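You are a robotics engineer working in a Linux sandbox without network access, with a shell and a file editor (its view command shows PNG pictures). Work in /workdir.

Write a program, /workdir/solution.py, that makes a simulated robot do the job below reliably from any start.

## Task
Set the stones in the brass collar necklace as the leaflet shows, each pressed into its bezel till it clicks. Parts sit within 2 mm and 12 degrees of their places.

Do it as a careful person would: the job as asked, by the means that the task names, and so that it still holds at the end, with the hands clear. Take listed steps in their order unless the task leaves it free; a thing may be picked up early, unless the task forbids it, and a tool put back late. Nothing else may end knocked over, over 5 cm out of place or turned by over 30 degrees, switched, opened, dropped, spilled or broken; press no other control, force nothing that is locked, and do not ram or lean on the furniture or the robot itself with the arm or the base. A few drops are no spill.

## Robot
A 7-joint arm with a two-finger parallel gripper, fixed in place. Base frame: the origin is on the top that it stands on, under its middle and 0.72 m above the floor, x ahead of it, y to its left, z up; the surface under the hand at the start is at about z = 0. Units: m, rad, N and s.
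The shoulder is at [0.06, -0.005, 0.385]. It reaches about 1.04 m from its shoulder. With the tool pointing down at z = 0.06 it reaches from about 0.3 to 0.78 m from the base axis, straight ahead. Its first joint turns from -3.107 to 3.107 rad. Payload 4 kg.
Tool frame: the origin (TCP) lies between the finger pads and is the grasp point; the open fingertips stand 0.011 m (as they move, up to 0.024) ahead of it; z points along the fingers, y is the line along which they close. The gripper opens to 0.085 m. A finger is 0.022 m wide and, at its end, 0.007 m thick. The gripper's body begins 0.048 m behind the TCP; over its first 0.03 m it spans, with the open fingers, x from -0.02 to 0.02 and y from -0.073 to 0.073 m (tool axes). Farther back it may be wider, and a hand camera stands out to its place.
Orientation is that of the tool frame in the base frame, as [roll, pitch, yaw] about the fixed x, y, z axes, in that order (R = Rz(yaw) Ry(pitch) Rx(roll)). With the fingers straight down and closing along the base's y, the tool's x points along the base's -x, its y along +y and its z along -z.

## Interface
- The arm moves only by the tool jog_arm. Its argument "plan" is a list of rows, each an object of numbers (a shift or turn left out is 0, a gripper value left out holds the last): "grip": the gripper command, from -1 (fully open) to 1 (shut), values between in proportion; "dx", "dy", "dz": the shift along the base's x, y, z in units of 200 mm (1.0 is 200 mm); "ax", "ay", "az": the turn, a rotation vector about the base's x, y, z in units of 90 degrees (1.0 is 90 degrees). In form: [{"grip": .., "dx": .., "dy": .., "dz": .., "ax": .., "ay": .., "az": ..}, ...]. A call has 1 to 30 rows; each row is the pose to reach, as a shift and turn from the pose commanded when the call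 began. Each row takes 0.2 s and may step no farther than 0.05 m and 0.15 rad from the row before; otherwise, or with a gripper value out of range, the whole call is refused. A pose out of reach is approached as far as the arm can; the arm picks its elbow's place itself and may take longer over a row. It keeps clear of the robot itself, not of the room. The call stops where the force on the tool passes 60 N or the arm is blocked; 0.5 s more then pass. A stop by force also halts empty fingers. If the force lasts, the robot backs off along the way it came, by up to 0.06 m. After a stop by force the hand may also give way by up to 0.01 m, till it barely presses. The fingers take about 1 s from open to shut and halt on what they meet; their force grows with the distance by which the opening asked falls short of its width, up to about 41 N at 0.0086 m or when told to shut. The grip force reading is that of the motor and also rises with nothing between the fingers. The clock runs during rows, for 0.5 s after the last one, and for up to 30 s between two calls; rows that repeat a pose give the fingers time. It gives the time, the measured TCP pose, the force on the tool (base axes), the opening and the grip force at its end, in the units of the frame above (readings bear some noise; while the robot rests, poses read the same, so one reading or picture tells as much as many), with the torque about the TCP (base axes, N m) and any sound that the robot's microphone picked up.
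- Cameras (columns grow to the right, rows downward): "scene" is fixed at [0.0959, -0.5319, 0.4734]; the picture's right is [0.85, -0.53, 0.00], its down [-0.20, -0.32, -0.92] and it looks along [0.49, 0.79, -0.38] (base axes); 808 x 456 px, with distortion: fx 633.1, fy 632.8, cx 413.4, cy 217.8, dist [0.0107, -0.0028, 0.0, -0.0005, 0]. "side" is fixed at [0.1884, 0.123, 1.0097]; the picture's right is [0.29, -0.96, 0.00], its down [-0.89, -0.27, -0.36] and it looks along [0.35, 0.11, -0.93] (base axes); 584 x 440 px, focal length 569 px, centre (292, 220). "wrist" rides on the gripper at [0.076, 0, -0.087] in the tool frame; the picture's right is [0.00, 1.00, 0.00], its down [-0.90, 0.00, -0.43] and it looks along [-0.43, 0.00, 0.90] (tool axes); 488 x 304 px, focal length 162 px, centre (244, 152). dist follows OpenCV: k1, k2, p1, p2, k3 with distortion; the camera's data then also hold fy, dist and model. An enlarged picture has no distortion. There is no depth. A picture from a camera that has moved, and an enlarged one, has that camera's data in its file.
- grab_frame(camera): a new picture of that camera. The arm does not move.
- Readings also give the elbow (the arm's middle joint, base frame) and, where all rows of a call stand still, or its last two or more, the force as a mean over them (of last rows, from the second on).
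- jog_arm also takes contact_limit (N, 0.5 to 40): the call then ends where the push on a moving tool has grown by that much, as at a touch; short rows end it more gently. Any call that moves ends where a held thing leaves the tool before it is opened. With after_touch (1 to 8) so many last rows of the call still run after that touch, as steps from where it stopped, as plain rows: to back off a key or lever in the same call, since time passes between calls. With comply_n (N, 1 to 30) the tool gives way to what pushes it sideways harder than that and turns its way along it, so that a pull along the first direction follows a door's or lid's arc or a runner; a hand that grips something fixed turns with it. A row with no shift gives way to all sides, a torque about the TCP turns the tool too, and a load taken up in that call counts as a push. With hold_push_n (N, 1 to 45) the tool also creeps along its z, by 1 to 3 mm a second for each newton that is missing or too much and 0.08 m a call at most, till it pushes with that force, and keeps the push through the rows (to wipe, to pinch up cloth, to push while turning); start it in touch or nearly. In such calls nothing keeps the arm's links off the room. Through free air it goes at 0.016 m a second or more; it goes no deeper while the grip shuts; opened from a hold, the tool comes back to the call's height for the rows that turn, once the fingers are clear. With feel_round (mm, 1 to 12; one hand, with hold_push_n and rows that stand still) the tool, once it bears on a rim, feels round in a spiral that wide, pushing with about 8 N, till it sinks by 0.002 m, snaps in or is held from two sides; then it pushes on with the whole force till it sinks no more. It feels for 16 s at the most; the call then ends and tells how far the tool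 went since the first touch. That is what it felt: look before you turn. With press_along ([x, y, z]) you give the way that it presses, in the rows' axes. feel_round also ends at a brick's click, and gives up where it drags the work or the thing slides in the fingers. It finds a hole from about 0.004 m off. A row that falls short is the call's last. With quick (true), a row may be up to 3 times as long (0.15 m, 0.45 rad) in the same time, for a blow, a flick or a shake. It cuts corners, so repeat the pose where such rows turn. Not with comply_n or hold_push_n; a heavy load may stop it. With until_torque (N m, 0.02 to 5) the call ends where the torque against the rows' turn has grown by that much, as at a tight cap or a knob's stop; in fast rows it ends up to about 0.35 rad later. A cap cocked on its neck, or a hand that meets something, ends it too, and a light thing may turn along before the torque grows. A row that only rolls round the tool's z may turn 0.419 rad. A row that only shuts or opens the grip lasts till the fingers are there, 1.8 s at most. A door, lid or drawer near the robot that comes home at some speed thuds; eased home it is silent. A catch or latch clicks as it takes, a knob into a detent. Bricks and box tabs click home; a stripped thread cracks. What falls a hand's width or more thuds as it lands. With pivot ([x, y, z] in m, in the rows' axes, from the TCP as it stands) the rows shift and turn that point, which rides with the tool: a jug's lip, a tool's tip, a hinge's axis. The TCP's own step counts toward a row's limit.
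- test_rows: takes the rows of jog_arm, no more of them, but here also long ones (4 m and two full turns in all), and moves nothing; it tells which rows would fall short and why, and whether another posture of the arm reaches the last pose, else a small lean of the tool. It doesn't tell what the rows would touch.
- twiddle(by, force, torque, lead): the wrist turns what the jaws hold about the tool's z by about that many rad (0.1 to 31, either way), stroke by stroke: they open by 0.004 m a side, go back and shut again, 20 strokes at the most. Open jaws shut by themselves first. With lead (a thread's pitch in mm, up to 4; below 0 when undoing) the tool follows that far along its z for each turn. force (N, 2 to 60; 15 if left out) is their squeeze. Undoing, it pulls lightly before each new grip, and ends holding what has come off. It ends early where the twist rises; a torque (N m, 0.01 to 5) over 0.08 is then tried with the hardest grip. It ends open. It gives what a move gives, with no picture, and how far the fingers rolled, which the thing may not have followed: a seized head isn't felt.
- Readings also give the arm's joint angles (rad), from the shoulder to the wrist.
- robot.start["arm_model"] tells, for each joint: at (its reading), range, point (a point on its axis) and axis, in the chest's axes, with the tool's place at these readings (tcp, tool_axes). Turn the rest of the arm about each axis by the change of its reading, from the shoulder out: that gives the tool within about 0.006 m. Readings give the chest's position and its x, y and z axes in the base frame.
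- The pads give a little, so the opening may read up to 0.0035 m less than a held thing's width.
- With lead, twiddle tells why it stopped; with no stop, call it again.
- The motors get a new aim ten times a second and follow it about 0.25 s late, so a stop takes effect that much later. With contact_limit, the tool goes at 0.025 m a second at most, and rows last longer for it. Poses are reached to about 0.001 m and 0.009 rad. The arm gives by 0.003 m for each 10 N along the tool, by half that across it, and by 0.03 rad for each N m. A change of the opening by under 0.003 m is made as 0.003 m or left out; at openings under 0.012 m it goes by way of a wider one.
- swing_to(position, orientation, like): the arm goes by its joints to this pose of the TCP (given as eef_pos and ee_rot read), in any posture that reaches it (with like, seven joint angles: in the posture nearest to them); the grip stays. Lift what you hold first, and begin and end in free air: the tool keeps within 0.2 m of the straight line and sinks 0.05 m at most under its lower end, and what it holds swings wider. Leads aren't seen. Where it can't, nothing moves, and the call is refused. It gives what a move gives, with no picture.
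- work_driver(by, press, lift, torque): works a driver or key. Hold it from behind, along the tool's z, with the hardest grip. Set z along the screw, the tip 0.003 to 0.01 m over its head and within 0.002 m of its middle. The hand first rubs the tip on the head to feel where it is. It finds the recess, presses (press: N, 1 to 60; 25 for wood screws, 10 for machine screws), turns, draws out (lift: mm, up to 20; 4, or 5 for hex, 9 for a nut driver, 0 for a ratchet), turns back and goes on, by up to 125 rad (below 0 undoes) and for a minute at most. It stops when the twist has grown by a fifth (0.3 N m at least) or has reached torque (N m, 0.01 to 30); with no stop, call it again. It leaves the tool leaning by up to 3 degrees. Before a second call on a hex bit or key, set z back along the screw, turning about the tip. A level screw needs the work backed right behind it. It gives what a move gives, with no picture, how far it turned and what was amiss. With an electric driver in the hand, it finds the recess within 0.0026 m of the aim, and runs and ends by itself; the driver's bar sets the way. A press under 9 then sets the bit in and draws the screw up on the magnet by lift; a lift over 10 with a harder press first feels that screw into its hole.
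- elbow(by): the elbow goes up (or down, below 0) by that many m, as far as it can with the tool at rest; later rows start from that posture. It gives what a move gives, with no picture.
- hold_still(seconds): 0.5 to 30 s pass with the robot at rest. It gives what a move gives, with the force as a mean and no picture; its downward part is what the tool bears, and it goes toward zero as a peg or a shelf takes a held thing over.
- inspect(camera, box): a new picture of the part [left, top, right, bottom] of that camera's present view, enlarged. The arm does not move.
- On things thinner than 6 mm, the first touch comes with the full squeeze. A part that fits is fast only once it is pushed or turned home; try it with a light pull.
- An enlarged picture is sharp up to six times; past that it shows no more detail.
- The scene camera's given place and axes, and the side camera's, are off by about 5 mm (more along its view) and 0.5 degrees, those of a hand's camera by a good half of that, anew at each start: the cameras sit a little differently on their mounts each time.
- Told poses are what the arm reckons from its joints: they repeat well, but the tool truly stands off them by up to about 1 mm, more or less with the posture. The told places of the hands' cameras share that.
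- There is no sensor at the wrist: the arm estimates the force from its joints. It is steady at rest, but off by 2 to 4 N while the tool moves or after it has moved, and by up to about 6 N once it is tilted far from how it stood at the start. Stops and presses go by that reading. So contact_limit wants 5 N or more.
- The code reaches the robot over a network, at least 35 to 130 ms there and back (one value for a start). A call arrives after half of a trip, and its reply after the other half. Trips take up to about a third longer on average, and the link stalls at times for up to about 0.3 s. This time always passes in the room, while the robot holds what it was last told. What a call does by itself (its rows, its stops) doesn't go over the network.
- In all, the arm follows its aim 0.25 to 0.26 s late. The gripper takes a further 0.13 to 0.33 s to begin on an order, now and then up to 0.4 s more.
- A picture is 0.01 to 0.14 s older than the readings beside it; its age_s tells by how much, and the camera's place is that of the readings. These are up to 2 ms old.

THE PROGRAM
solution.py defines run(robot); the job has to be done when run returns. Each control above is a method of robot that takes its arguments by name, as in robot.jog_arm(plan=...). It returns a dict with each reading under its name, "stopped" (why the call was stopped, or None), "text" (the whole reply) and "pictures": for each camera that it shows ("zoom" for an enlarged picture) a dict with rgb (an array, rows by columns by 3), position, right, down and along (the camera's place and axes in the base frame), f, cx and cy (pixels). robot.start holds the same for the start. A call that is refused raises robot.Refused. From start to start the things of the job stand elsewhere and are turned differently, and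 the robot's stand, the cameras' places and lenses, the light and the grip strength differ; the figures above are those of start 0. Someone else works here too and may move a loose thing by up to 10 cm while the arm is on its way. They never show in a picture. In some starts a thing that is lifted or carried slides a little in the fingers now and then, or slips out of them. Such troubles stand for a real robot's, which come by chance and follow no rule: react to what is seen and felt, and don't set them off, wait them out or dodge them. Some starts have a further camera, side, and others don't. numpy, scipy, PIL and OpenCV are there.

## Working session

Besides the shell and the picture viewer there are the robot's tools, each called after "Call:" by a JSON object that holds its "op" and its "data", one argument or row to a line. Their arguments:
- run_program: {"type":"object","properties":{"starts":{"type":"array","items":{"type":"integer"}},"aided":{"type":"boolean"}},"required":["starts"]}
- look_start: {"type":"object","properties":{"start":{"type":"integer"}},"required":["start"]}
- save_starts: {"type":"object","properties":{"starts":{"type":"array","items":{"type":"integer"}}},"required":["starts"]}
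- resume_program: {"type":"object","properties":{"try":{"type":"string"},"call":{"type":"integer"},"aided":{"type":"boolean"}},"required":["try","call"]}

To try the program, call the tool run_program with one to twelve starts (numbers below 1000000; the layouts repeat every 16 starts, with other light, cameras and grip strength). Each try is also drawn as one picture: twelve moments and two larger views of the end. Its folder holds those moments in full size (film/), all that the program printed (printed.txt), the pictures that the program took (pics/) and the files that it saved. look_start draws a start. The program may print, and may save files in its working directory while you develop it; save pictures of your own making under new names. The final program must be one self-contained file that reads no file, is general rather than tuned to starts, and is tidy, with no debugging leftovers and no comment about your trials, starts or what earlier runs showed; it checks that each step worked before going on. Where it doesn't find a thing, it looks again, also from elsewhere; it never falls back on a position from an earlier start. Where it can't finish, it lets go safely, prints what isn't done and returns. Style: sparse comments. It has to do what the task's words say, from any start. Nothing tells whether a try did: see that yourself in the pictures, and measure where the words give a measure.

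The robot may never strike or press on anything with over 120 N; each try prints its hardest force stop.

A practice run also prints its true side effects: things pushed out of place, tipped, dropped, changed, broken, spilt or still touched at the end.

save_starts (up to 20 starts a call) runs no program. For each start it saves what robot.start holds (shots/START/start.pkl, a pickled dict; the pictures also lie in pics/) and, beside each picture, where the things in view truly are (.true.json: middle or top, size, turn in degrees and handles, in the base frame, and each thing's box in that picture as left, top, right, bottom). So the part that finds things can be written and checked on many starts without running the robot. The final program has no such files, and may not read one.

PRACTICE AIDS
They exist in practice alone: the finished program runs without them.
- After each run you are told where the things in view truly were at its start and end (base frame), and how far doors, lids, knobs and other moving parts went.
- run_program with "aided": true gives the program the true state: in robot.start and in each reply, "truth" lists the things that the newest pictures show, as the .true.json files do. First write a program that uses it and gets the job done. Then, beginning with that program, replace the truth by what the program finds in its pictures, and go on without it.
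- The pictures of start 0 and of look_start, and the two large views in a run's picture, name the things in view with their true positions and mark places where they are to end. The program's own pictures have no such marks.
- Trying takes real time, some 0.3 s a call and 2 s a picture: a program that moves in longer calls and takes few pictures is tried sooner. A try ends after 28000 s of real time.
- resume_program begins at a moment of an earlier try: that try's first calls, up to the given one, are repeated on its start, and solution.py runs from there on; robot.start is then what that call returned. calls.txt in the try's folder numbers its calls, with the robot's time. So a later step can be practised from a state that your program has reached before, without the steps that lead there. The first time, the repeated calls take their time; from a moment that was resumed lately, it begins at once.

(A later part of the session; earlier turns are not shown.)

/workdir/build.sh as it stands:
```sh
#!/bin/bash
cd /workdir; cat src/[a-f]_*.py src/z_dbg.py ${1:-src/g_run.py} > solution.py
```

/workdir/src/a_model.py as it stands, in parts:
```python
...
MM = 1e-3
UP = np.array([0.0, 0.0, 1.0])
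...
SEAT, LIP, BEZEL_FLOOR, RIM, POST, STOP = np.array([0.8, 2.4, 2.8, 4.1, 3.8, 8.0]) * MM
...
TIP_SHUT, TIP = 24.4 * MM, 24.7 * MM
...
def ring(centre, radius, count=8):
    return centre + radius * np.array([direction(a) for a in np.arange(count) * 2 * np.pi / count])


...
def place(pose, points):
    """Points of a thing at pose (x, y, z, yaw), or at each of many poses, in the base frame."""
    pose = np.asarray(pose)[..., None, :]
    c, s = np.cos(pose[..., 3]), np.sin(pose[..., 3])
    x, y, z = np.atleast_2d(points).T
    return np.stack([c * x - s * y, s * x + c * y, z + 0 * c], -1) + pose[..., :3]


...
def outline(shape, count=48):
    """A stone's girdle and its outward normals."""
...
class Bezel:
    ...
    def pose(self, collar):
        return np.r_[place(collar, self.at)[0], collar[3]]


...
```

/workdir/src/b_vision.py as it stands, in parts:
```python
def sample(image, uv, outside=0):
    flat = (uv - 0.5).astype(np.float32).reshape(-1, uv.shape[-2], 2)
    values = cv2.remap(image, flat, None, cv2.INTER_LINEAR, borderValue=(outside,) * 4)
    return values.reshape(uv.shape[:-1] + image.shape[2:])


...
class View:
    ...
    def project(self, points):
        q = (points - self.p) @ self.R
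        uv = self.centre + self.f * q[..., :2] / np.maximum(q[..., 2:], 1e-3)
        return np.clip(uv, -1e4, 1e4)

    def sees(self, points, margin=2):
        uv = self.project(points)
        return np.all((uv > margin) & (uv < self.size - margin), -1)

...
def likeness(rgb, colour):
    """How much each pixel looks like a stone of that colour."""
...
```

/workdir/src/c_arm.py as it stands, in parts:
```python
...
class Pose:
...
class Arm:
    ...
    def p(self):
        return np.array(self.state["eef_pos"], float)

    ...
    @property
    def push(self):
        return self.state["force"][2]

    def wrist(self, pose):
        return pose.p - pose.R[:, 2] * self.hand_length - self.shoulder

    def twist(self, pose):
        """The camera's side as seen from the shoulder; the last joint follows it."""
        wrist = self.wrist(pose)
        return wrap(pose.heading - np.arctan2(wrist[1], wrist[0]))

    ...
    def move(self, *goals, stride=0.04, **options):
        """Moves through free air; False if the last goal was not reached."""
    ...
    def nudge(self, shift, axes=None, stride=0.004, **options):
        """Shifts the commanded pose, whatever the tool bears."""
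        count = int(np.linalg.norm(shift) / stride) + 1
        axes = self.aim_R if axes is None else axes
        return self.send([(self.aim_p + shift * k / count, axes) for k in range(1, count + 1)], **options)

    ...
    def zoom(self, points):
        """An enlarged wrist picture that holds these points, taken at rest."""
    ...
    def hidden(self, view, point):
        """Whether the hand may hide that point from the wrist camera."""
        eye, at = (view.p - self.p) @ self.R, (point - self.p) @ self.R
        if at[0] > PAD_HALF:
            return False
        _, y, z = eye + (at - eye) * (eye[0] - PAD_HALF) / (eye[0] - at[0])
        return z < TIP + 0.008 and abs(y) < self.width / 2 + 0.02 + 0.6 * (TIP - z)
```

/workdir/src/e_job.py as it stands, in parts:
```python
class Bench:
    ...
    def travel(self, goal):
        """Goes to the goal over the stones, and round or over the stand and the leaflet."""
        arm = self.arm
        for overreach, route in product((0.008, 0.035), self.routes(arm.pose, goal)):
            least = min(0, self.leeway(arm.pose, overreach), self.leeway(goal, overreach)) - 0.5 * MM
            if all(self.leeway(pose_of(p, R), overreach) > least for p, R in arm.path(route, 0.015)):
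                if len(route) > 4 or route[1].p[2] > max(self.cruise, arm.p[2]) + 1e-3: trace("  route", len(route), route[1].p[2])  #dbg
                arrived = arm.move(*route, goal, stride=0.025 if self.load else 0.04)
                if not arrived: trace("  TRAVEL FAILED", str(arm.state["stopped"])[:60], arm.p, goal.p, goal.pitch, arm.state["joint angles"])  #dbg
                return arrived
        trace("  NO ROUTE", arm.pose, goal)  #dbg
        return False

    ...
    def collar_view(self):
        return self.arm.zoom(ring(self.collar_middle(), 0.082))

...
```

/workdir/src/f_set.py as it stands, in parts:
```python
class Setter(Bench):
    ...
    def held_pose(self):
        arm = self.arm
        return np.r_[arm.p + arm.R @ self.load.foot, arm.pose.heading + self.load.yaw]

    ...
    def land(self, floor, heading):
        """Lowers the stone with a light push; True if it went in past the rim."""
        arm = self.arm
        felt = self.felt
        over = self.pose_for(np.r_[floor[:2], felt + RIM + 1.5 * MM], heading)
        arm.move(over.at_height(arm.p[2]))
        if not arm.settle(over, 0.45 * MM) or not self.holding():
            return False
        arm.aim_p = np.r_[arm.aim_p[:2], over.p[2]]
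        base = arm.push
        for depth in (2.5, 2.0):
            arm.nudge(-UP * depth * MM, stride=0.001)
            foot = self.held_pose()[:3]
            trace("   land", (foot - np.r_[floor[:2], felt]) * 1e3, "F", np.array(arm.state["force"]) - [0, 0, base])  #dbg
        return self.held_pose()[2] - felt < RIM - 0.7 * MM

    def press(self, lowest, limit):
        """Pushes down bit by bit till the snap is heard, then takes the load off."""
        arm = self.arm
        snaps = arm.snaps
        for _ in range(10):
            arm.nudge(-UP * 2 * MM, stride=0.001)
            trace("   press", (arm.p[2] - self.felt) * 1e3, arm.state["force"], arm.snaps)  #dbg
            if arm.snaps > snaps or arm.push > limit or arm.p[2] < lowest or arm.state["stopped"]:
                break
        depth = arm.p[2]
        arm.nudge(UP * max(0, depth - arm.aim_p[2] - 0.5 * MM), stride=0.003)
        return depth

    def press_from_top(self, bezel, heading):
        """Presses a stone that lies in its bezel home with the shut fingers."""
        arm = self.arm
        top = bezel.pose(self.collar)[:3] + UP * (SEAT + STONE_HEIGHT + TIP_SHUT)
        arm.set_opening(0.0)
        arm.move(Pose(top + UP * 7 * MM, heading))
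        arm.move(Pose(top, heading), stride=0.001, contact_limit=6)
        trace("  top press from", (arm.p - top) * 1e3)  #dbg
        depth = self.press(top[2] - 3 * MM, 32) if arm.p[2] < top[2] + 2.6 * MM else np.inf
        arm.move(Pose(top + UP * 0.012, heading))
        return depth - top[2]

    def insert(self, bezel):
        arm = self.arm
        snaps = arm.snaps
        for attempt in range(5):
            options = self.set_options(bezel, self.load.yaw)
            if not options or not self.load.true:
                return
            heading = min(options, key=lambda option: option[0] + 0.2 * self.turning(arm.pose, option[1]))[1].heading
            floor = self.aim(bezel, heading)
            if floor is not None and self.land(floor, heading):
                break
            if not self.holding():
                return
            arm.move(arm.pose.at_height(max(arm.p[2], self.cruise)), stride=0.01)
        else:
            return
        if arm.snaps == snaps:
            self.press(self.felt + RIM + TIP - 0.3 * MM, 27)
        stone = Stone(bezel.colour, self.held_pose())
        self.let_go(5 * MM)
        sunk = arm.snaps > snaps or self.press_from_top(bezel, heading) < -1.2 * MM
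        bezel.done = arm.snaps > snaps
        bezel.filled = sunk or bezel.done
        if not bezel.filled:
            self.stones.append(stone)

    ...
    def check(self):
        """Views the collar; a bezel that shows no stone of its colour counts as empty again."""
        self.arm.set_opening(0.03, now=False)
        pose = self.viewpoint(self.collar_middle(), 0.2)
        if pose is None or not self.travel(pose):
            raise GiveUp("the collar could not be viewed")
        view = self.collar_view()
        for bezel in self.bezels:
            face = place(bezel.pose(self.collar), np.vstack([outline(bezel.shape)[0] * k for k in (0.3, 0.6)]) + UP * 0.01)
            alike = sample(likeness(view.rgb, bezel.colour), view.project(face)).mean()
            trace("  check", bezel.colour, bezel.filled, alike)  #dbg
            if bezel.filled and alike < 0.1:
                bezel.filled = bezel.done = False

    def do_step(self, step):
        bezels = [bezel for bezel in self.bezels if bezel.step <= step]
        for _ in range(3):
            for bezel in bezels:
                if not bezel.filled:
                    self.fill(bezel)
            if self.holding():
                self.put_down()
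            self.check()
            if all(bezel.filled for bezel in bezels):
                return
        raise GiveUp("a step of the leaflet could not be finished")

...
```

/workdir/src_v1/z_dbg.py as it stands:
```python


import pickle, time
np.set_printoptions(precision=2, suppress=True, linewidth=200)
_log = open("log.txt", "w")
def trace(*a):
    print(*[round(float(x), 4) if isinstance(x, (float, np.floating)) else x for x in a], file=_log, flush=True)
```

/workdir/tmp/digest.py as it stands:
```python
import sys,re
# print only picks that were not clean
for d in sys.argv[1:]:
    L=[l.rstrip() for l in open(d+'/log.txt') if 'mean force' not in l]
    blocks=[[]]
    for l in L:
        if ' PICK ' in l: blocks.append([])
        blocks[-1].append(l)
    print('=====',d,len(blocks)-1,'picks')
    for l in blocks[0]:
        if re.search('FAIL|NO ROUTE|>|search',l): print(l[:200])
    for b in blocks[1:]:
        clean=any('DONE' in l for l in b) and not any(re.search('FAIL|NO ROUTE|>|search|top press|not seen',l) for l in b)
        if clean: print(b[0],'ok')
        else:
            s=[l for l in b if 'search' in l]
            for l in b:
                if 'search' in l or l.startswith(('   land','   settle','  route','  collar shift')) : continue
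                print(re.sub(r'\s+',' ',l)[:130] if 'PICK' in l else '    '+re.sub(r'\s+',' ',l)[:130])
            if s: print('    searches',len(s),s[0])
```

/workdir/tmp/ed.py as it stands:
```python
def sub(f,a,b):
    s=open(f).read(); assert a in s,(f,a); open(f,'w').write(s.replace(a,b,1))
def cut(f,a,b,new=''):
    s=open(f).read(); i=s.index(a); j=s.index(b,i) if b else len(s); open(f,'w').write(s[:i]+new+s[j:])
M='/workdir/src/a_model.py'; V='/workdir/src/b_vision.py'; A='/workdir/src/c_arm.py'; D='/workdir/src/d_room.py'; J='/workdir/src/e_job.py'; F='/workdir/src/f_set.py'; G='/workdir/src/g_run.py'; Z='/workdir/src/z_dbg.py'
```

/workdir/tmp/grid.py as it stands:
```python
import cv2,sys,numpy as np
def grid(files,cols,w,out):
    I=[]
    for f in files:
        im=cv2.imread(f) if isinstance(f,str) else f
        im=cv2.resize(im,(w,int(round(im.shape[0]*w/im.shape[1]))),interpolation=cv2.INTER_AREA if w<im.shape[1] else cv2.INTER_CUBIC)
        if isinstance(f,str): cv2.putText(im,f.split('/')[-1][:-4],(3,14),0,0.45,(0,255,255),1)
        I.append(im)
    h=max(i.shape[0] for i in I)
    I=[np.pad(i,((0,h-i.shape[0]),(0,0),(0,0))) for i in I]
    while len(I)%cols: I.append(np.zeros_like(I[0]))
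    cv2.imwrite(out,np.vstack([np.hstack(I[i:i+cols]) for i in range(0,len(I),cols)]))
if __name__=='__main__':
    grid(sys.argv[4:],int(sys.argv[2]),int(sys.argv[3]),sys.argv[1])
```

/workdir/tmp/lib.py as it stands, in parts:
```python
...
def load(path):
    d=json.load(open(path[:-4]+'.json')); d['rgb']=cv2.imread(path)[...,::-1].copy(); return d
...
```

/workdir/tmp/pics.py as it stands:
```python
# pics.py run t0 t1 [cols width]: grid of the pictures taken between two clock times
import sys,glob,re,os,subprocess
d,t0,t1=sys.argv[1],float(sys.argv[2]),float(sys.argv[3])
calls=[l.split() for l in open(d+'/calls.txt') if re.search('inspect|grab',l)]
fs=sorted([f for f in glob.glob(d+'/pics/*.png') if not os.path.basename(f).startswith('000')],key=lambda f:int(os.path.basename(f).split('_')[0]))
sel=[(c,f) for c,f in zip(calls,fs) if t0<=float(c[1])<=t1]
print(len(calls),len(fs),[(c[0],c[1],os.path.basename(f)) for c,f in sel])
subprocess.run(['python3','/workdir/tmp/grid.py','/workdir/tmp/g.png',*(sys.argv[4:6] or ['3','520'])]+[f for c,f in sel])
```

```bash
cd /workdir; sed -n 300,306p runs/022_start8/calls.txt | cut -c1-300; python3 - <<'EOF'
import pickle, numpy as np
s=pickle.load(open('/workdir/shots/8/start.pkl','rb'))
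for k,v in s['arm_model'].items(): print(k,v)
print(s['joint angles'], s['eef_pos'], s['ee_rot'], s['elbow'])
EOF
for s in 2 3 5 7 11; do python3 tmp/digest.py runs/022_start$s | cut -c1-200 | grep -v ' ok$'; done
```

```text
300 332.0 s hold_still
301 332.0 s inspect
302 333.3 s jog_arm
303 334.3 s hold_still
304 334.4 s inspect
305 335.5 s jog_arm
306 336.4 s jog_arm
at [1.14633, 0.3845, -0.11572, 1.65544, 0.04835, 1.10514, 1.86715]
range [[-3.05433, 3.05433], [-2.19911, 2.19911], [-3.05433, 3.05433], [0.03491, 2.53073], [-3.05433, 3.05433], [-2.04204, 2.04204], [-3.05433, 3.05433]]
point [[0.06, 0.0, -0.1283], [0.0649, -0.0022, 0.0], [0.1032, 0.0671, 0.1951], [0.1297, 0.141, 0.3903], [0.1778, 0.3211, 0.2969], [0.2052, 0.4116, 0.2492], [0.2049, 0.4116, 0.0818]]
axis [[0.0, 0.0, 1.0], [-0.9112, 0.4119, 0.0], [-0.1545, -0.3418, -0.927], [-0.9492, 0.3116, 0.0433], [-0.2599, -0.8545, 0.4497], [-0.9567, 0.2911, 0.0002], [0.0004, 0.0007, 1.0]]
slides [False, False, False, False, False, False, False]
tcp [0.2049, 0.4115, -0.0603]
tool_axes [[-1.0, -0.0009, 0.0004], [-0.0009, 1.0, -0.0007], [-0.0004, -0.0007, -1.0]]
[1.147, 0.384, -0.115, 1.656, 0.049, 1.105, 1.868] [0.2048, 0.4115, 0.3247] [-3.141, 0.0, -3.14] [0.1301, 0.1409, 0.7748]
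===== runs/022_start2 20 picks
57 PICK red [-66.2 4.2] attempt 0
     top [-144.75 -102.92 3.8 ] 135.1 edges 1.0 True
     slant [ 0.12 0.12 -0.21] z 3.5939 miss 0.1697 yaw 0.0 edges 1.0 con 0.8657
     grasp twist -81 pitch 0.0 0.0 opening 0.024 direct True foot [ 0. 0. 28.2]
     closed 14.0 of 13.97 foot [ 0.44 0. 28. ] F 30.3
     held [-0.27 -0.07 0. ] 0.0 edges 1.0
     aim [ 0.23 0.2 -0.38] miss 0.3072 held [ 0.16 -0.04 -0. ] 0.0 edges 0.9821
     press 30.8 [-2.4, -2.0, 8.1] 0
     press 30.8 [-3.8, -2.7, 11.6] 0
     press 30.7 [-5.2, -3.2, 14.9] 0
     press 30.5 [-6.6, -3.8, 18.4] 0
     press 29.0 [-6.8, -4.0, 18.7] 0
     press 28.6 [-7.9, -4.4, 22.6] 0
     press 28.6 [-9.2, -4.9, 26.0] 0
     press 28.6 [-10.7, -5.5, 29.5] 0
     top press from [ 0.53 -0.23 0.7 ]
     press 37.8 [-1.6, 0.0, 7.8] 0
     press 37.7 [-3.1, -0.6, 11.4] 0
     press 37.3 [-3.9, -1.2, 14.0] 0
     press 37.1 [-2.9, -1.5, 15.1] 0
     press 37.0 [-4.9, -2.2, 19.0] 0
     press 36.9 [-6.3, -2.8, 22.5] 0
     press 36.9 [-7.7, -3.3, 25.9] 0
     press 36.8 [-9.1, -4.1, 29.5] 0
     press 36.4 [-9.8, -4.4, 31.3] 1
     DONE
118 PICK white [-48.1 -13.9] attempt 0
     top [-200.36 17.14 3.8 ] 135.1 edges 1.0 True
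     slant [-0.06 -0.07 -0.29] z 3.5101 miss 0.0918 yaw 0.0 edges 1.0 con 0.5899
     grasp twist -76 pitch 0.15 0.15 opening 0.024 direct False foot [-8.03 0. 25.45]
     closed 14.0 of 13.97 foot [-8.53 0. 24.99] F 29.6
     put down [ 0.05 0.09 -0.58] [-0.2, 0.6, 2.0] stopped in row 6: the force on the tool changed by as much as was asked; the command
275 PICK white [ 48.1 -13.9] attempt 0
     top [-255.05 -102.82 3.8 ] 135.1 edges 1.0 True
     slant [ 0.04 -0.03 -0.65] z 3.1452 miss 0.0353 yaw 0.0 edges 1.0 con 0.5961
     grasp twist 8 pitch 0.15 0.15 opening 0.024 direct False foot [-8.03 0. 25.45]
     closed 14.0 of 13.97 foot [-8.06 0. 25.15] F 30.6
     put down [ 0.3 -0.13 -0.77] [0.0, 0.1, 1.2] stopped in row 6: the force on the tool changed by as much as was asked; the commande
402 PICK blue [-34.5 -53.9] attempt 0
     top [-255.23 17.34 3.8 ] 179.7 edges 1.0 True
     slant [-0.15 0.16 -0.29] z 3.5111 miss 0.2233 yaw 0.2139 edges 1.0 con 0.7866
     grasp twist 18 pitch 0.3 0.3 opening 0.026 direct False foot [-9.51 0. 25.47]
     closed 16.0 of 16.0 foot [-9.56 0. 25.37] F 29.5
     put down [ 0.24 -0.06 -0.77] [0.0, 0.3, 2.9] stopped in row 6: the force on the tool changed by as much as was asked; the command
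424 PICK blue [-34.5 -53.9] attempt 1
     top [-0.1 35.31 0. ] 165.7 edges 1.0 True
     slant [ 0.08 -0.12 -0.46] z -0.4644 miss 0.1374 yaw -0.5195 edges 1.0 con 0.7082
     grasp twist 11 pitch 0.0 0.0 opening 0.026 direct True foot [ 0. 0. 28.2]
     closed 16.0 of 16.0 foot [ 0.28 0. 27.83] F 29.5
     held [ 0.09 -0.06 0. ] 0.2 edges 1.0
     aim [ 0.19 0.14 -0.8 ] miss 0.2419 held [-0.33 -0.01 0. ] 0.2 edges 1.0
     press 30.5 [-1.6, -1.0, 7.9] 8
     press 30.5 [-2.8, -1.8, 11.6] 8
     press 30.4 [-4.3, -2.6, 15.4] 8
     press 30.2 [-5.4, -3.3, 18.9] 8
     press 28.7 [-5.8, -4.1, 20.7] 8
     press 28.6 [-6.5, -4.3, 22.7] 8
     press 28.6 [-7.8, -5.0, 26.6] 8
     press 28.6 [-7.6, -5.4, 29.6] 8
     top press from [-0.47 0.78 0.8 ]
     press 37.9 [-1.5, 0.2, 5.6] 8
     press 37.7 [-1.3, 0.5, 8.7] 8
     press 37.5 [-2.5, 0.0, 12.1] 8
     press 37.4 [-3.3, -0.7, 15.6] 8
     press 36.5 [-4.2, -1.9, 18.4] 9
     DONE
480 PICK teal [ 0. -59.5] attempt 0
     top [-255.26 -42.71 3.8 ] -180.0 edges 1.0 True
     slant [ 0.07 0.02 -1.52] z 2.2847 miss 0.0593 yaw -0.0306 edges 1.0 con 0.966
     grasp twist -73 pitch 0.45 0.45 opening 0.0285 direct False foot [-10.49 0. 25.28]
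     closed 18.5 of 18.4606 foot [-9.75 -0. 25.91] F 29.7
     put down [-0.9 0.11 -0.98] [0.7, -1.0, 1.7] stopped in row 6: the force on the tool changed by as much as was asked; the commande
572 PICK teal [ 65.7 -38.1] attempt 0
     top [ 254.58 -101.86 3.8 ] 179.8 edges 1.0 True
     slant [-0.17 -0.16 0.13] z 3.9254 miss 0.2285 yaw 0.0 edges 1.0 con 0.8657
     grasp twist 121 pitch 0.15 0.15 opening 0.028 direct False foot [-8.03 0. 25.45]
     closed 17.9 of 17.9615 foot [-8.42 -0. 25.42] F 29.6
     put down [-0.16 0.05 -0.69] [0.0, 0.4, 1.6] stopped in row 6: the force on the tool changed by as much as was asked; the commande
===== runs/022_start3 20 picks
276 PICK red [66.2 4.2] attempt 0
     top [ 199.66 -101.46 3.8 ] 90.3 edges 1.0 True
     top [ 199.64 -101.44 3.8 ] 90.3 edges 1.0 True
     slant [ 0.26 -1.19 1.21] z 5.0063 miss 1.2208 yaw 0.0 edges 1.0 con 0.984
     grasp twist 145 pitch 0.6 0.6 opening 0.024 direct False foot [-10.97 0. 25.08]
     closed 14.1 of 13.97 foot [-11.06 0. 25.01] F 33.1
     put down [-0.05 -0.95 -0.59] [0.0, 0.6, 1.0] stopped in row 6: the force on the tool changed by as much as was asked; the command
464 PICK blue [ 34.5 -53.9] attempt 0
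     top [199.73 -41.16 3.8 ] 89.9 edges 1.0 True
     slant [-0. -0.03 0.43] z 4.2343 miss 0.0284 yaw 0.5042 edges 1.0 con 0.8759
     grasp twist -39 pitch -0.3 -0.3 opening 0.026 direct False foot [ 9.51 0. 25.47]
     closed 16.0 of 16.0 foot [ 9.5 0. 25.86] F 32.5
     put down [ 0.56 0.5 -0.71] [-0.5, 0.5, 2.1] stopped in row 6: the force on the tool changed by as much as was asked; the commande
526 PICK teal [ 65.7 -38.1] attempt 0
     top [ 254.91 -101. 3.8 ] -179.4 edges 1.0 True
     slant [-0. -0.59 0.37] z 4.1687 miss 0.5888 yaw -1.9022 edges 0.9821 con 0.793
     grasp twist -26 pitch -0.6 -0.6 opening 0.028 direct False foot [10.97 0. 25.08]
     closed 17.9 of 17.9615 foot [11.16 -0. 24.11] F 32.5
     put down [-0.24 -0.25 -0.5 ] [-0.9, 0.9, 0.1] stopped in row 6: the force on the tool changed by as much as was asked; the comman
598 PICK orange [-35. -88.] attempt 0
     top [ 144.97 -101.92 3.8 ] -0.0 edges 1.0 True
     slant [ 0.11 -0.41 -0.26] z 3.5406 miss 0.4254 yaw -0.8709 edges 0.9821 con 0.4889
     grasp twist -34 pitch -0.6 -0.6 opening 0.0282 direct False foot [10.97 0. 25.08]
     closed 18.2 of 18.2405 foot [10.77 0. 25.1 ] F 32.9
     put down [-0.01 0.32 -1.1 ] [0.3, 1.3, 0.5] stopped in row 6: the force on the tool changed by as much as was asked; the commande
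688 PICK orange [ 35. -88.] attempt 0
     top [254.91 -40.71 3.8 ] 0.3 edges 1.0 True
     slant [-0.01 0.32 0.7 ] z 4.5046 miss 0.3256 yaw -0.2445 edges 1.0 con 0.8043
     grasp twist -30 pitch -0.3 -0.3 opening 0.028 direct False foot [ 9.51 0. 25.47]
     closed 17.9 of 17.9687 foot [ 9.26 -0. 26. ] F 33.4
     put down [-0.06 -0.26 -0.98] [0.6, 0.6, 0.5] stopped in row 6: the force on the tool changed by as much as was asked; the command
===== runs/022_start5 22 picks
194 PICK red [ 25.3 -25.5] attempt 0
     top [200.07 17.64 3.8 ] 135.0 edges 1.0 True
     top [200.08 17.69 3.8 ] 135.0 edges 1.0 True
     slant [ 0.19 -0.05 0.17] z 3.9685 miss 0.1913 yaw 0.0 edges 1.0 con 0.9329
     grasp twist -117 pitch 0.15 0.15 opening 0.024 direct False foot [-8.03 0. 25.45]
     closed 14.0 of 13.97 foot [-7.89 0. 25.07] F 42.9
     put down [-0.12 -0.02 -0.77] [0.1, 0.1, 1.9] stopped in row 6: the force on the tool changed by as much as was asked; the command
280 PICK red [66.2 4.2] attempt 0
     top [ 200.06 -102.17 3.8 ] 135.0 edges 1.0 True
     slant [0.09 0.32 0.1 ] z 3.901 miss 0.3338 yaw 0.0 edges 1.0 con 0.8725
     grasp twist -32 pitch -0.3 -0.3 opening 0.024 direct False foot [ 9.51 0. 25.47]
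     closed 14.0 of 13.97 foot [ 9.3 -0. 25.46] F 43.2
     put down [ 0.6 -0.52 -0.97] [0.5, -0.7, 1.7] stopped in row 6: the force on the tool changed by as much as was asked; the command
448 PICK blue [ 34.5 -53.9] attempt 0
     top [199.89 -42.41 3.8 ] 179.6 edges 1.0 True
     slant [ 0.02 -0.02 0.02] z 3.8185 miss 0.023 yaw -0.4278 edges 0.9821 con 0.7193
     grasp twist 21 pitch -0.3 -0.3 opening 0.026 direct False foot [ 9.51 0. 25.47]
     closed 16.0 of 16.0 foot [ 9.51 0. 25.45] F 42.5
     put down [-0.51 0.44 0.78] [0.5, -1.2, 1.5] stopped in row 6: the force on the tool changed by as much as was asked; the commande
505 PICK teal [ 65.7 -38.1] attempt 0
     top [ 255.32 -101.81 3.8 ] 179.0 edges 1.0 True
     slant [ 0.24 -0.1 0.58] z 4.3827 miss 0.0907 yaw -0.275 edges 1.0 con 0.7613
     grasp twist -31 pitch -0.6 -0.6 opening 0.028 direct False foot [10.97 0. 25.08]
     closed 18.0 of 17.9615 foot [10.86 -0. 25.41] F 42.8
     put down [ 0.09 -0.46 -0.6 ] [1.0, 0.3, 2.2] stopped in row 6: the force on the tool changed by as much as was asked; the command
564 PICK orange [-35. -88.] attempt 0
     top [ 145.21 -102.2 3.8 ] -0.2 edges 1.0 True
     slant [0.1 0.12 0.72] z 4.5199 miss 0.1526 yaw 0.0 edges 1.0 con 0.6657
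     grasp twist -61 pitch -0.3 -0.3 opening 0.028 direct False foot [ 9.51 0. 25.47]
     closed 18.0 of 17.9687 foot [ 9.48 0. 25.4 ] F 43.0
     put down [-0.01 0.44 -0.17] [1.0, 0.6, 1.8] stopped in row 6: the force on the tool changed by as much as was asked; the commande
616 PICK green [ 0. -92.2] attempt 0
     gone from the top view
    searches 1   search green [-0.14 -0.04]
669 PICK orange [ 35. -88.] attempt 0
     top [255.91 -42.11 3.8 ] 0.2 edges 1.0 True
     slant [0.64 0.63 0.2 ] z 4.0012 miss 0.899 yaw -0.3973 edges 1.0 con 0.7053
     grasp twist -29 pitch -0.45 -0.45 opening 0.028 direct False foot [10.49 0. 25.28]
     closed 18.0 of 17.9688 foot [ 9.88 0. 24.68] F 42.5
     put down [ 0.39 0.23 -0.32] [1.1, 1.6, 1.2] stopped in row 6: the force on the tool changed by as much as was asked; the commande
===== runs/022_start7 19 picks
267 PICK red [66.2 4.2] attempt 0
     top [ 199.84 -102.67 3.8 ] 135.0 edges 1.0 True
     top [ 200. -102.69 3.8 ] 135.0 edges 1.0 True
     slant [0.28 0.16 0.12] z 3.9186 miss 0.3229 yaw 0.0 edges 1.0 con 0.9462
     grasp twist 106 pitch 0.15 0.15 opening 0.024 direct False foot [-8.03 0. 25.45]
     closed 14.0 of 13.97 foot [-7.78 0. 25.72] F 40.4
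     put down [ 0.15 0.39 -1.19] [0.8, -0.7, 0.5] stopped in row 6: the force on the tool changed by as much as was asked; the command
364 PICK blue [-34.5 -53.9] attempt 0
     top [-255.12 17.45 3.8 ] -179.9 edges 1.0 True
     slant [0.03 0.02 0.16] z 3.9563 miss 0.031 yaw 0.2445 edges 1.0 con 0.6844
     grasp twist 104 pitch -0.15 -0.15 opening 0.026 direct False foot [ 8.03 0. 25.45]
     closed 15.9 of 16.0 foot [ 8.06 0. 25.67] F 40.2
     put down [-0.16 -0.5 -0.98] [0.1, 0.4, 2.6] stopped in row 6: the force on the tool changed by as much as was asked; the commande
498 PICK teal [ 65.7 -38.1] attempt 0
     top [ 254.77 -102.47 3.8 ] 180.0 edges 1.0 True
     slant [-0.03 -0.04 0.25] z 4.0521 miss 0.0532 yaw 0.0917 edges 1.0 con 0.9331
     grasp twist 135 pitch 0.3 0.3 opening 0.028 direct False foot [-9.51 0. 25.47]
     closed 18.0 of 17.9615 foot [-9.92 0. 25.19] F 40.4
     put down [ 0.36 0.29 -0.8 ] [-0.8, -1.3, 0.9] stopped in row 6: the force on the tool changed by as much as was asked; the comman
631 PICK orange [ 35. -88.] attempt 0
     top [254.58 -42.47 3.8 ] 0.1 edges 1.0 True
     slant [-0.05 -0.07 0.4 ] z 4.2038 miss 0.0852 yaw 0.1222 edges 1.0 con 0.9152
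     grasp twist 137 pitch 0.15 0.15 opening 0.028 direct False foot [-8.03 0. 25.45]
     closed 18.0 of 17.9688 foot [-8.2 0. 24.99] F 40.5
     put down [-0.41 -0.29 -0.43] [-0.3, 0.3, 0.5] stopped in row 6: the force on the tool changed by as much as was asked; the comman
===== runs/022_start11 18 picks
367 PICK blue [-34.5 -53.9] attempt 0
     top [-255.24 17.94 3.8 ] -179.7 edges 1.0 True
     slant [ 0.01 -0.01 0.14] z 3.942 miss 0.013 yaw -0.3361 edges 1.0 con 0.6986
     grasp twist 23 pitch 0.15 0.15 opening 0.026 direct False foot [-8.03 0. 25.45]
     closed 16.0 of 16.0 foot [-8.52 -0. 25.52] F 39.4
     put down [ 0.62 0.11 -0.9 ] [-0.6, 0.1, 0.6] stopped in row 6: the force on the tool changed by as much as was asked; the command
429 PICK teal [ 0. -59.5] attempt 0
     top [-255.29 -41.9 3.8 ] 179.9 edges 1.0 True
     slant [-0. -0. -0.09] z 3.7116 miss 0.0047 yaw 0.0611 edges 1.0 con 0.9257
     grasp twist -77 pitch 0.15 0.15 opening 0.028 direct False foot [-8.03 0. 25.45]
     closed 18.0 of 17.9615 foot [-7.24 0. 25.58] F 40.2
     put down [ 0.24 0.41 -1.17] [0.2, -0.4, -0.1] stopped in row 6: the force on the tool changed by as much as was asked; the comman
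520 PICK teal [ 65.7 -38.1] attempt 0
     top [ 254.56 -102.64 3.8 ] -179.7 edges 1.0 True
     slant [0.27 0.28 0.46] z 4.2639 miss 0.3967 yaw -1.8793 edges 1.0 con 0.867
     grasp twist -44 pitch -0.15 -0.15 opening 0.028 direct False foot [ 8.03 0. 25.45]
     closed 18.0 of 17.9615 foot [ 8.8 -0. 25.88] F 39.6
     put down [-0.39 -0.68 -1.2 ] [-1.5, -0.3, 0.8] stopped in row 6: the force on the tool changed by as much as was asked; the comma
```

```bash
cd /workdir; python3 - <<'EOF'
import glob,re,numpy as np
for d in sorted(glob.glob('runs/022_*')):
    L=open(d+'/log.txt').read().splitlines()
    out=[]
    last=None
    for l in L:
        m=re.match(r'\s+press ([\d.]+) \[(.*)\] (\d+)',l)
        if m: last=(float(m[1]),[float(x) for x in m[2].split(',')])
        if 'DONE' in l: out.append('%.0f/%.0f'%(last[1][2],np.hypot(*last[1][:2])))
    print(d,' '.join(out))
    print('   check',[ (l.split()[1][0],l.split()[2][0],round(float(l.split()[3]),2)) for l in L if 'check' in l][:15])
    print('   min filled',min(float(l.split()[3]) for l in L if 'check' in l and 'True' in l))
EOF
```

```text
runs/022_start11 19/8 19/7 20/6 18/6 16/6 18/5 17/5 19/8 25/9 17/5 13/3 19/4 20/6 18/5 19/4
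   check [('r', 'T', 0.92), ('w', 'T', 1.31), ('r', 'T', 0.99), ('w', 'T', 0.96), ('r', 'T', 0.99), ('w', 'T', 0.92), ('r', 'T', 0.53), ('t', 'F', 0.0), ('b', 'F', 0.0), ('t', 'F', 0.0), ('b', 'F', 0.0), ('t', 'F', 0.0), ('o', 'F', 0.0), ('g', 'F', 0.0), ('o', 'F', 0.0)]
   min filled 0.5345
runs/022_start2 31/11 20/6 18/6 16/5 20/3 17/3 19/4 19/6 18/5 20/6 19/5 16/4 13/3 18/5 14/3
   check [('r', 'T', 0.97), ('w', 'T', 1.16), ('r', 'T', 0.99), ('w', 'T', 0.82), ('r', 'T', 0.95), ('w', 'T', 0.76), ('r', 'T', 0.38), ('t', 'F', 0.0), ('b', 'F', 0.0), ('t', 'F', 0.0), ('b', 'F', 0.0), ('t', 'F', 0.0), ('o', 'F', 0.0), ('g', 'F', 0.0), ('o', 'F', 0.0)]
   min filled 0.3785
runs/022_start3 18/6 18/4 18/4 19/5 20/5 18/3 16/4 22/6 17/6 15/4 18/3 19/4 14/2 15/2 18/3
   check [('r', 'T', 0.9), ('w', 'T', 1.33), ('r', 'T', 0.89), ('w', 'T', 0.8), ('r', 'T', 0.98), ('w', 'T', 0.69), ('r', 'T', 0.48), ('t', 'F', 0.0), ('b', 'F', 0.0), ('t', 'F', 0.0), ('b', 'F', 0.0), ('t', 'F', 0.0), ('o', 'F', 0.0), ('g', 'F', 0.0), ('o', 'F', 0.0)]
   min filled 0.4784
runs/022_start5 19/4 22/5 20/4 15/3 17/2 19/1 13/1 18/4 16/3 16/0 18/3 18/1 17/2 19/3 17/2
   check [('r', 'T', 0.91), ('w', 'T', 1.29), ('r', 'T', 0.91), ('w', 'T', 0.89), ('r', 'T', 0.95), ('w', 'T', 0.84), ('r', 'T', 0.49), ('t', 'F', 0.0), ('b', 'F', 0.0), ('t', 'F', 0.0), ('b', 'F', 0.0), ('t', 'F', 0.0), ('o', 'F', 0.0), ('g', 'F', 0.0), ('o', 'F', 0.0)]
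   min filled 0.4911
runs/022_start7 21/8 20/8 17/6 18/5 21/5 19/4 20/5 16/3 20/5 18/5 18/4 15/4 18/5 17/5 16/4
   check [('r', 'T', 0.92), ('w', 'T', 1.34), ('r', 'T', 0.95), ('w', 'T', 1.05), ('r', 'T', 0.98), ('w', 'T', 0.95), ('r', 'T', 0.49), ('t', 'F', 0.0), ('b', 'F', 0.0), ('t', 'F', 0.0), ('b', 'F', 0.0), ('t', 'F', 0.0), ('o', 'F', 0.0), ('g', 'F', 0.0), ('o', 'F', 0.0)]
   min filled 0.4852
runs/022_start8 18/4 20/4 16/4 17/4 18/3 16/3 17/3 21/5 16/4 18/3
   check [('r', 'T', 0.96), ('w', 'T', 1.19), ('r', 'T', 1.0), ('w', 'T', 0.82), ('r', 'T', 1.0), ('w', 'T', 0.81), ('r', 'T', 0.42), ('t', 'F', 0.0), ('b', 'F', 0.0), ('t', 'F', 0.0), ('b', 'F', 0.0), ('t', 'F', 0.0), ('o', 'F', 0.0), ('g', 'F', 0.0), ('o', 'F', 0.0)]
   min filled 0.4222
```

```bash
cd /workdir; ls runs/022_start2/pics | tail -3; f=$(ls runs/022_start2/pics/*zoom.png | sort -t/ -k4 -n | tail -1); echo $f; python3 tmp/pics.py runs/022_start2 340 366 3 520
```

```text
691_zoom.png
706_zoom.json
706_zoom.png
runs/022_start2/pics/706_zoom.png
103 103 [('306', '342.0', '345_zoom.png'), ('309', '345.4', '348_zoom.png'), ('312', '347.7', '351_zoom.png'), ('329', '365.7', '369_zoom.png')]
```

View /workdir/tmp/g.png

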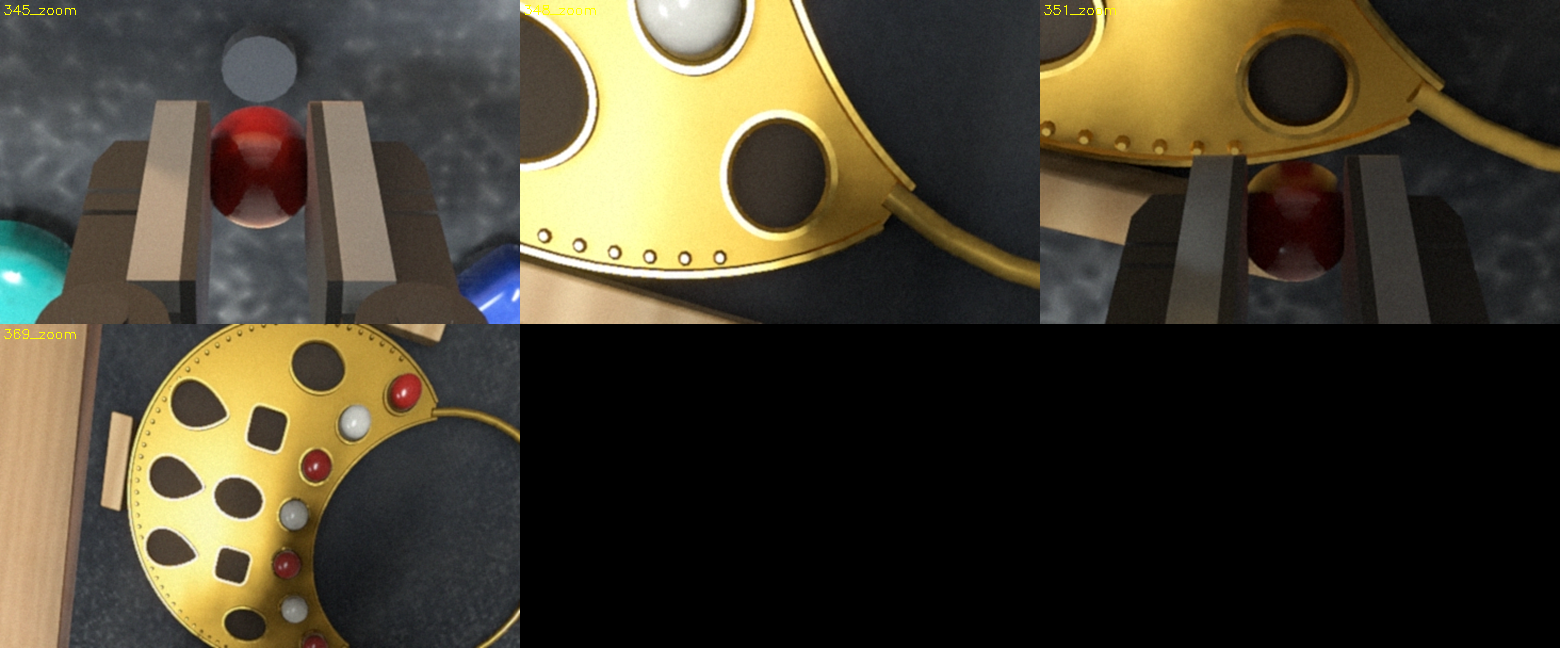

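```bash
cd /workdir/tmp; cat > p4.py <<'EOF'
from ed import *
cut(F,'        view = self.collar_view()\n        for bezel in self.bezels:','    def do_step','''        view = self.arm.zoom(np.vstack([ring(bezel.pose(self.collar)[:3] + UP * 0.01, 0.018) for bezel in self.bezels]))
        for bezel in self.bezels:
            face = place(bezel.pose(self.collar), np.vstack([outline(bezel.shape)[0] * k for k in (0.3, 0.6)]) + UP * 0.01)
            if bezel.filled and view.sees(face).all() and not self.arm.hidden(view, face.mean(0)):
                alike = sample(likeness(view.rgb, bezel.colour), view.project(face)).mean()
                trace("  check", bezel.colour, bezel.filled, alike)  #dbg
                if alike < 0.1:
                    bezel.filled = bezel.done = False

''')
cut(F,'    def press(self','    def press_from_top','''    def press(self, lowest, limit, unloaded):
        """Pushes straight down bit by bit till the snap is heard, then takes the load off."""
        arm = self.arm
        snaps = arm.snaps
        for _ in range(12):
            sideways = (arm.force - unloaded) * [1, 1, 0]
            arm.nudge(np.clip(sideways * 0.15 * MM, -0.7 * MM, 0.7 * MM) - UP * 2 * MM, stride=0.001)
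            trace("   press", (arm.p[2] - self.felt) * 1e3, np.round(arm.force - unloaded, 1).tolist(), arm.snaps, (arm.aim_p - arm.p) * 1e3)  #dbg
            if arm.snaps > snaps or arm.force[2] - unloaded[2] > limit or arm.p[2] < lowest or arm.state["stopped"]:
                break
        depth = arm.p[2]
        arm.nudge(arm.p - UP * 0.5 * MM - arm.aim_p, stride=0.003)
        return depth

''')
sub(A,'''    def push(self):
        return self.state["force"][2]''','''    def force(self):
        return np.array(self.state["force"], float)''')
sub(F,'''        arm.move(Pose(top, heading), stride=0.001, contact_limit=6)
''','''        unloaded = arm.force
        arm.move(Pose(top, heading), stride=0.001, contact_limit=6)
''')
sub(F,'self.press(top[2] - 3 * MM, 32)','self.press(top[2] - 3 * MM, 38, unloaded)')
sub(F,'''"""Lowers the stone with a light push; True if it went in past the rim."""''','''"""Lowers the stone with a light push and, if it goes in past the rim, presses it; False if it doesn't."""''')
sub(F,'        base = arm.push\n','        unloaded, snaps = arm.force, arm.snaps\n')
sub(F,'np.array(arm.state["force"]) - [0, 0, base])','arm.force - unloaded)')
sub(F,'''        return self.held_pose()[2] - felt < RIM - 0.7 * MM
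''','''        if self.held_pose()[2] - felt > RIM - 0.7 * MM:
            return False
        if arm.snaps == snaps:
            self.press(felt + RIM + TIP - 0.3 * MM, 27, unloaded)
        return True
''')
sub(F,'''        if arm.snaps == snaps:
            self.press(self.felt + RIM + TIP - 0.3 * MM, 27)
''','')
sub(J,'''                if not arrived: trace''','''                trace("    joints", np.array(arm.state["joint angles"]), "twist", arm.twist(goal), "pitch", goal.pitch, "r", np.linalg.norm(arm.wrist(goal)[:2]), "elbow off", np.cross(arm.wrist(goal), np.array(arm.state["elbow"]) - arm.shoulder)[2] / np.linalg.norm(arm.wrist(goal)[:2]))  #dbg
                if not arrived: trace''')
sub('/workdir/tmp/digest.py',"'   land',","'   land','    joints',")
sub('/workdir/tmp/digest.py',"clean=any('DONE' in l for l in b)","clean=any(('DONE' in l or 'put down' in l) for l in b)")
sub('/workdir/tmp/digest.py',"top press|not seen'","top press|not seen|examined|LOST'")
EOF
python3 p4.py; cd ..; ./build.sh; python3 -c "import solution"; rm -f log.txt; grep -n "arm.push" src/*.py
```

```text
(no output)
```

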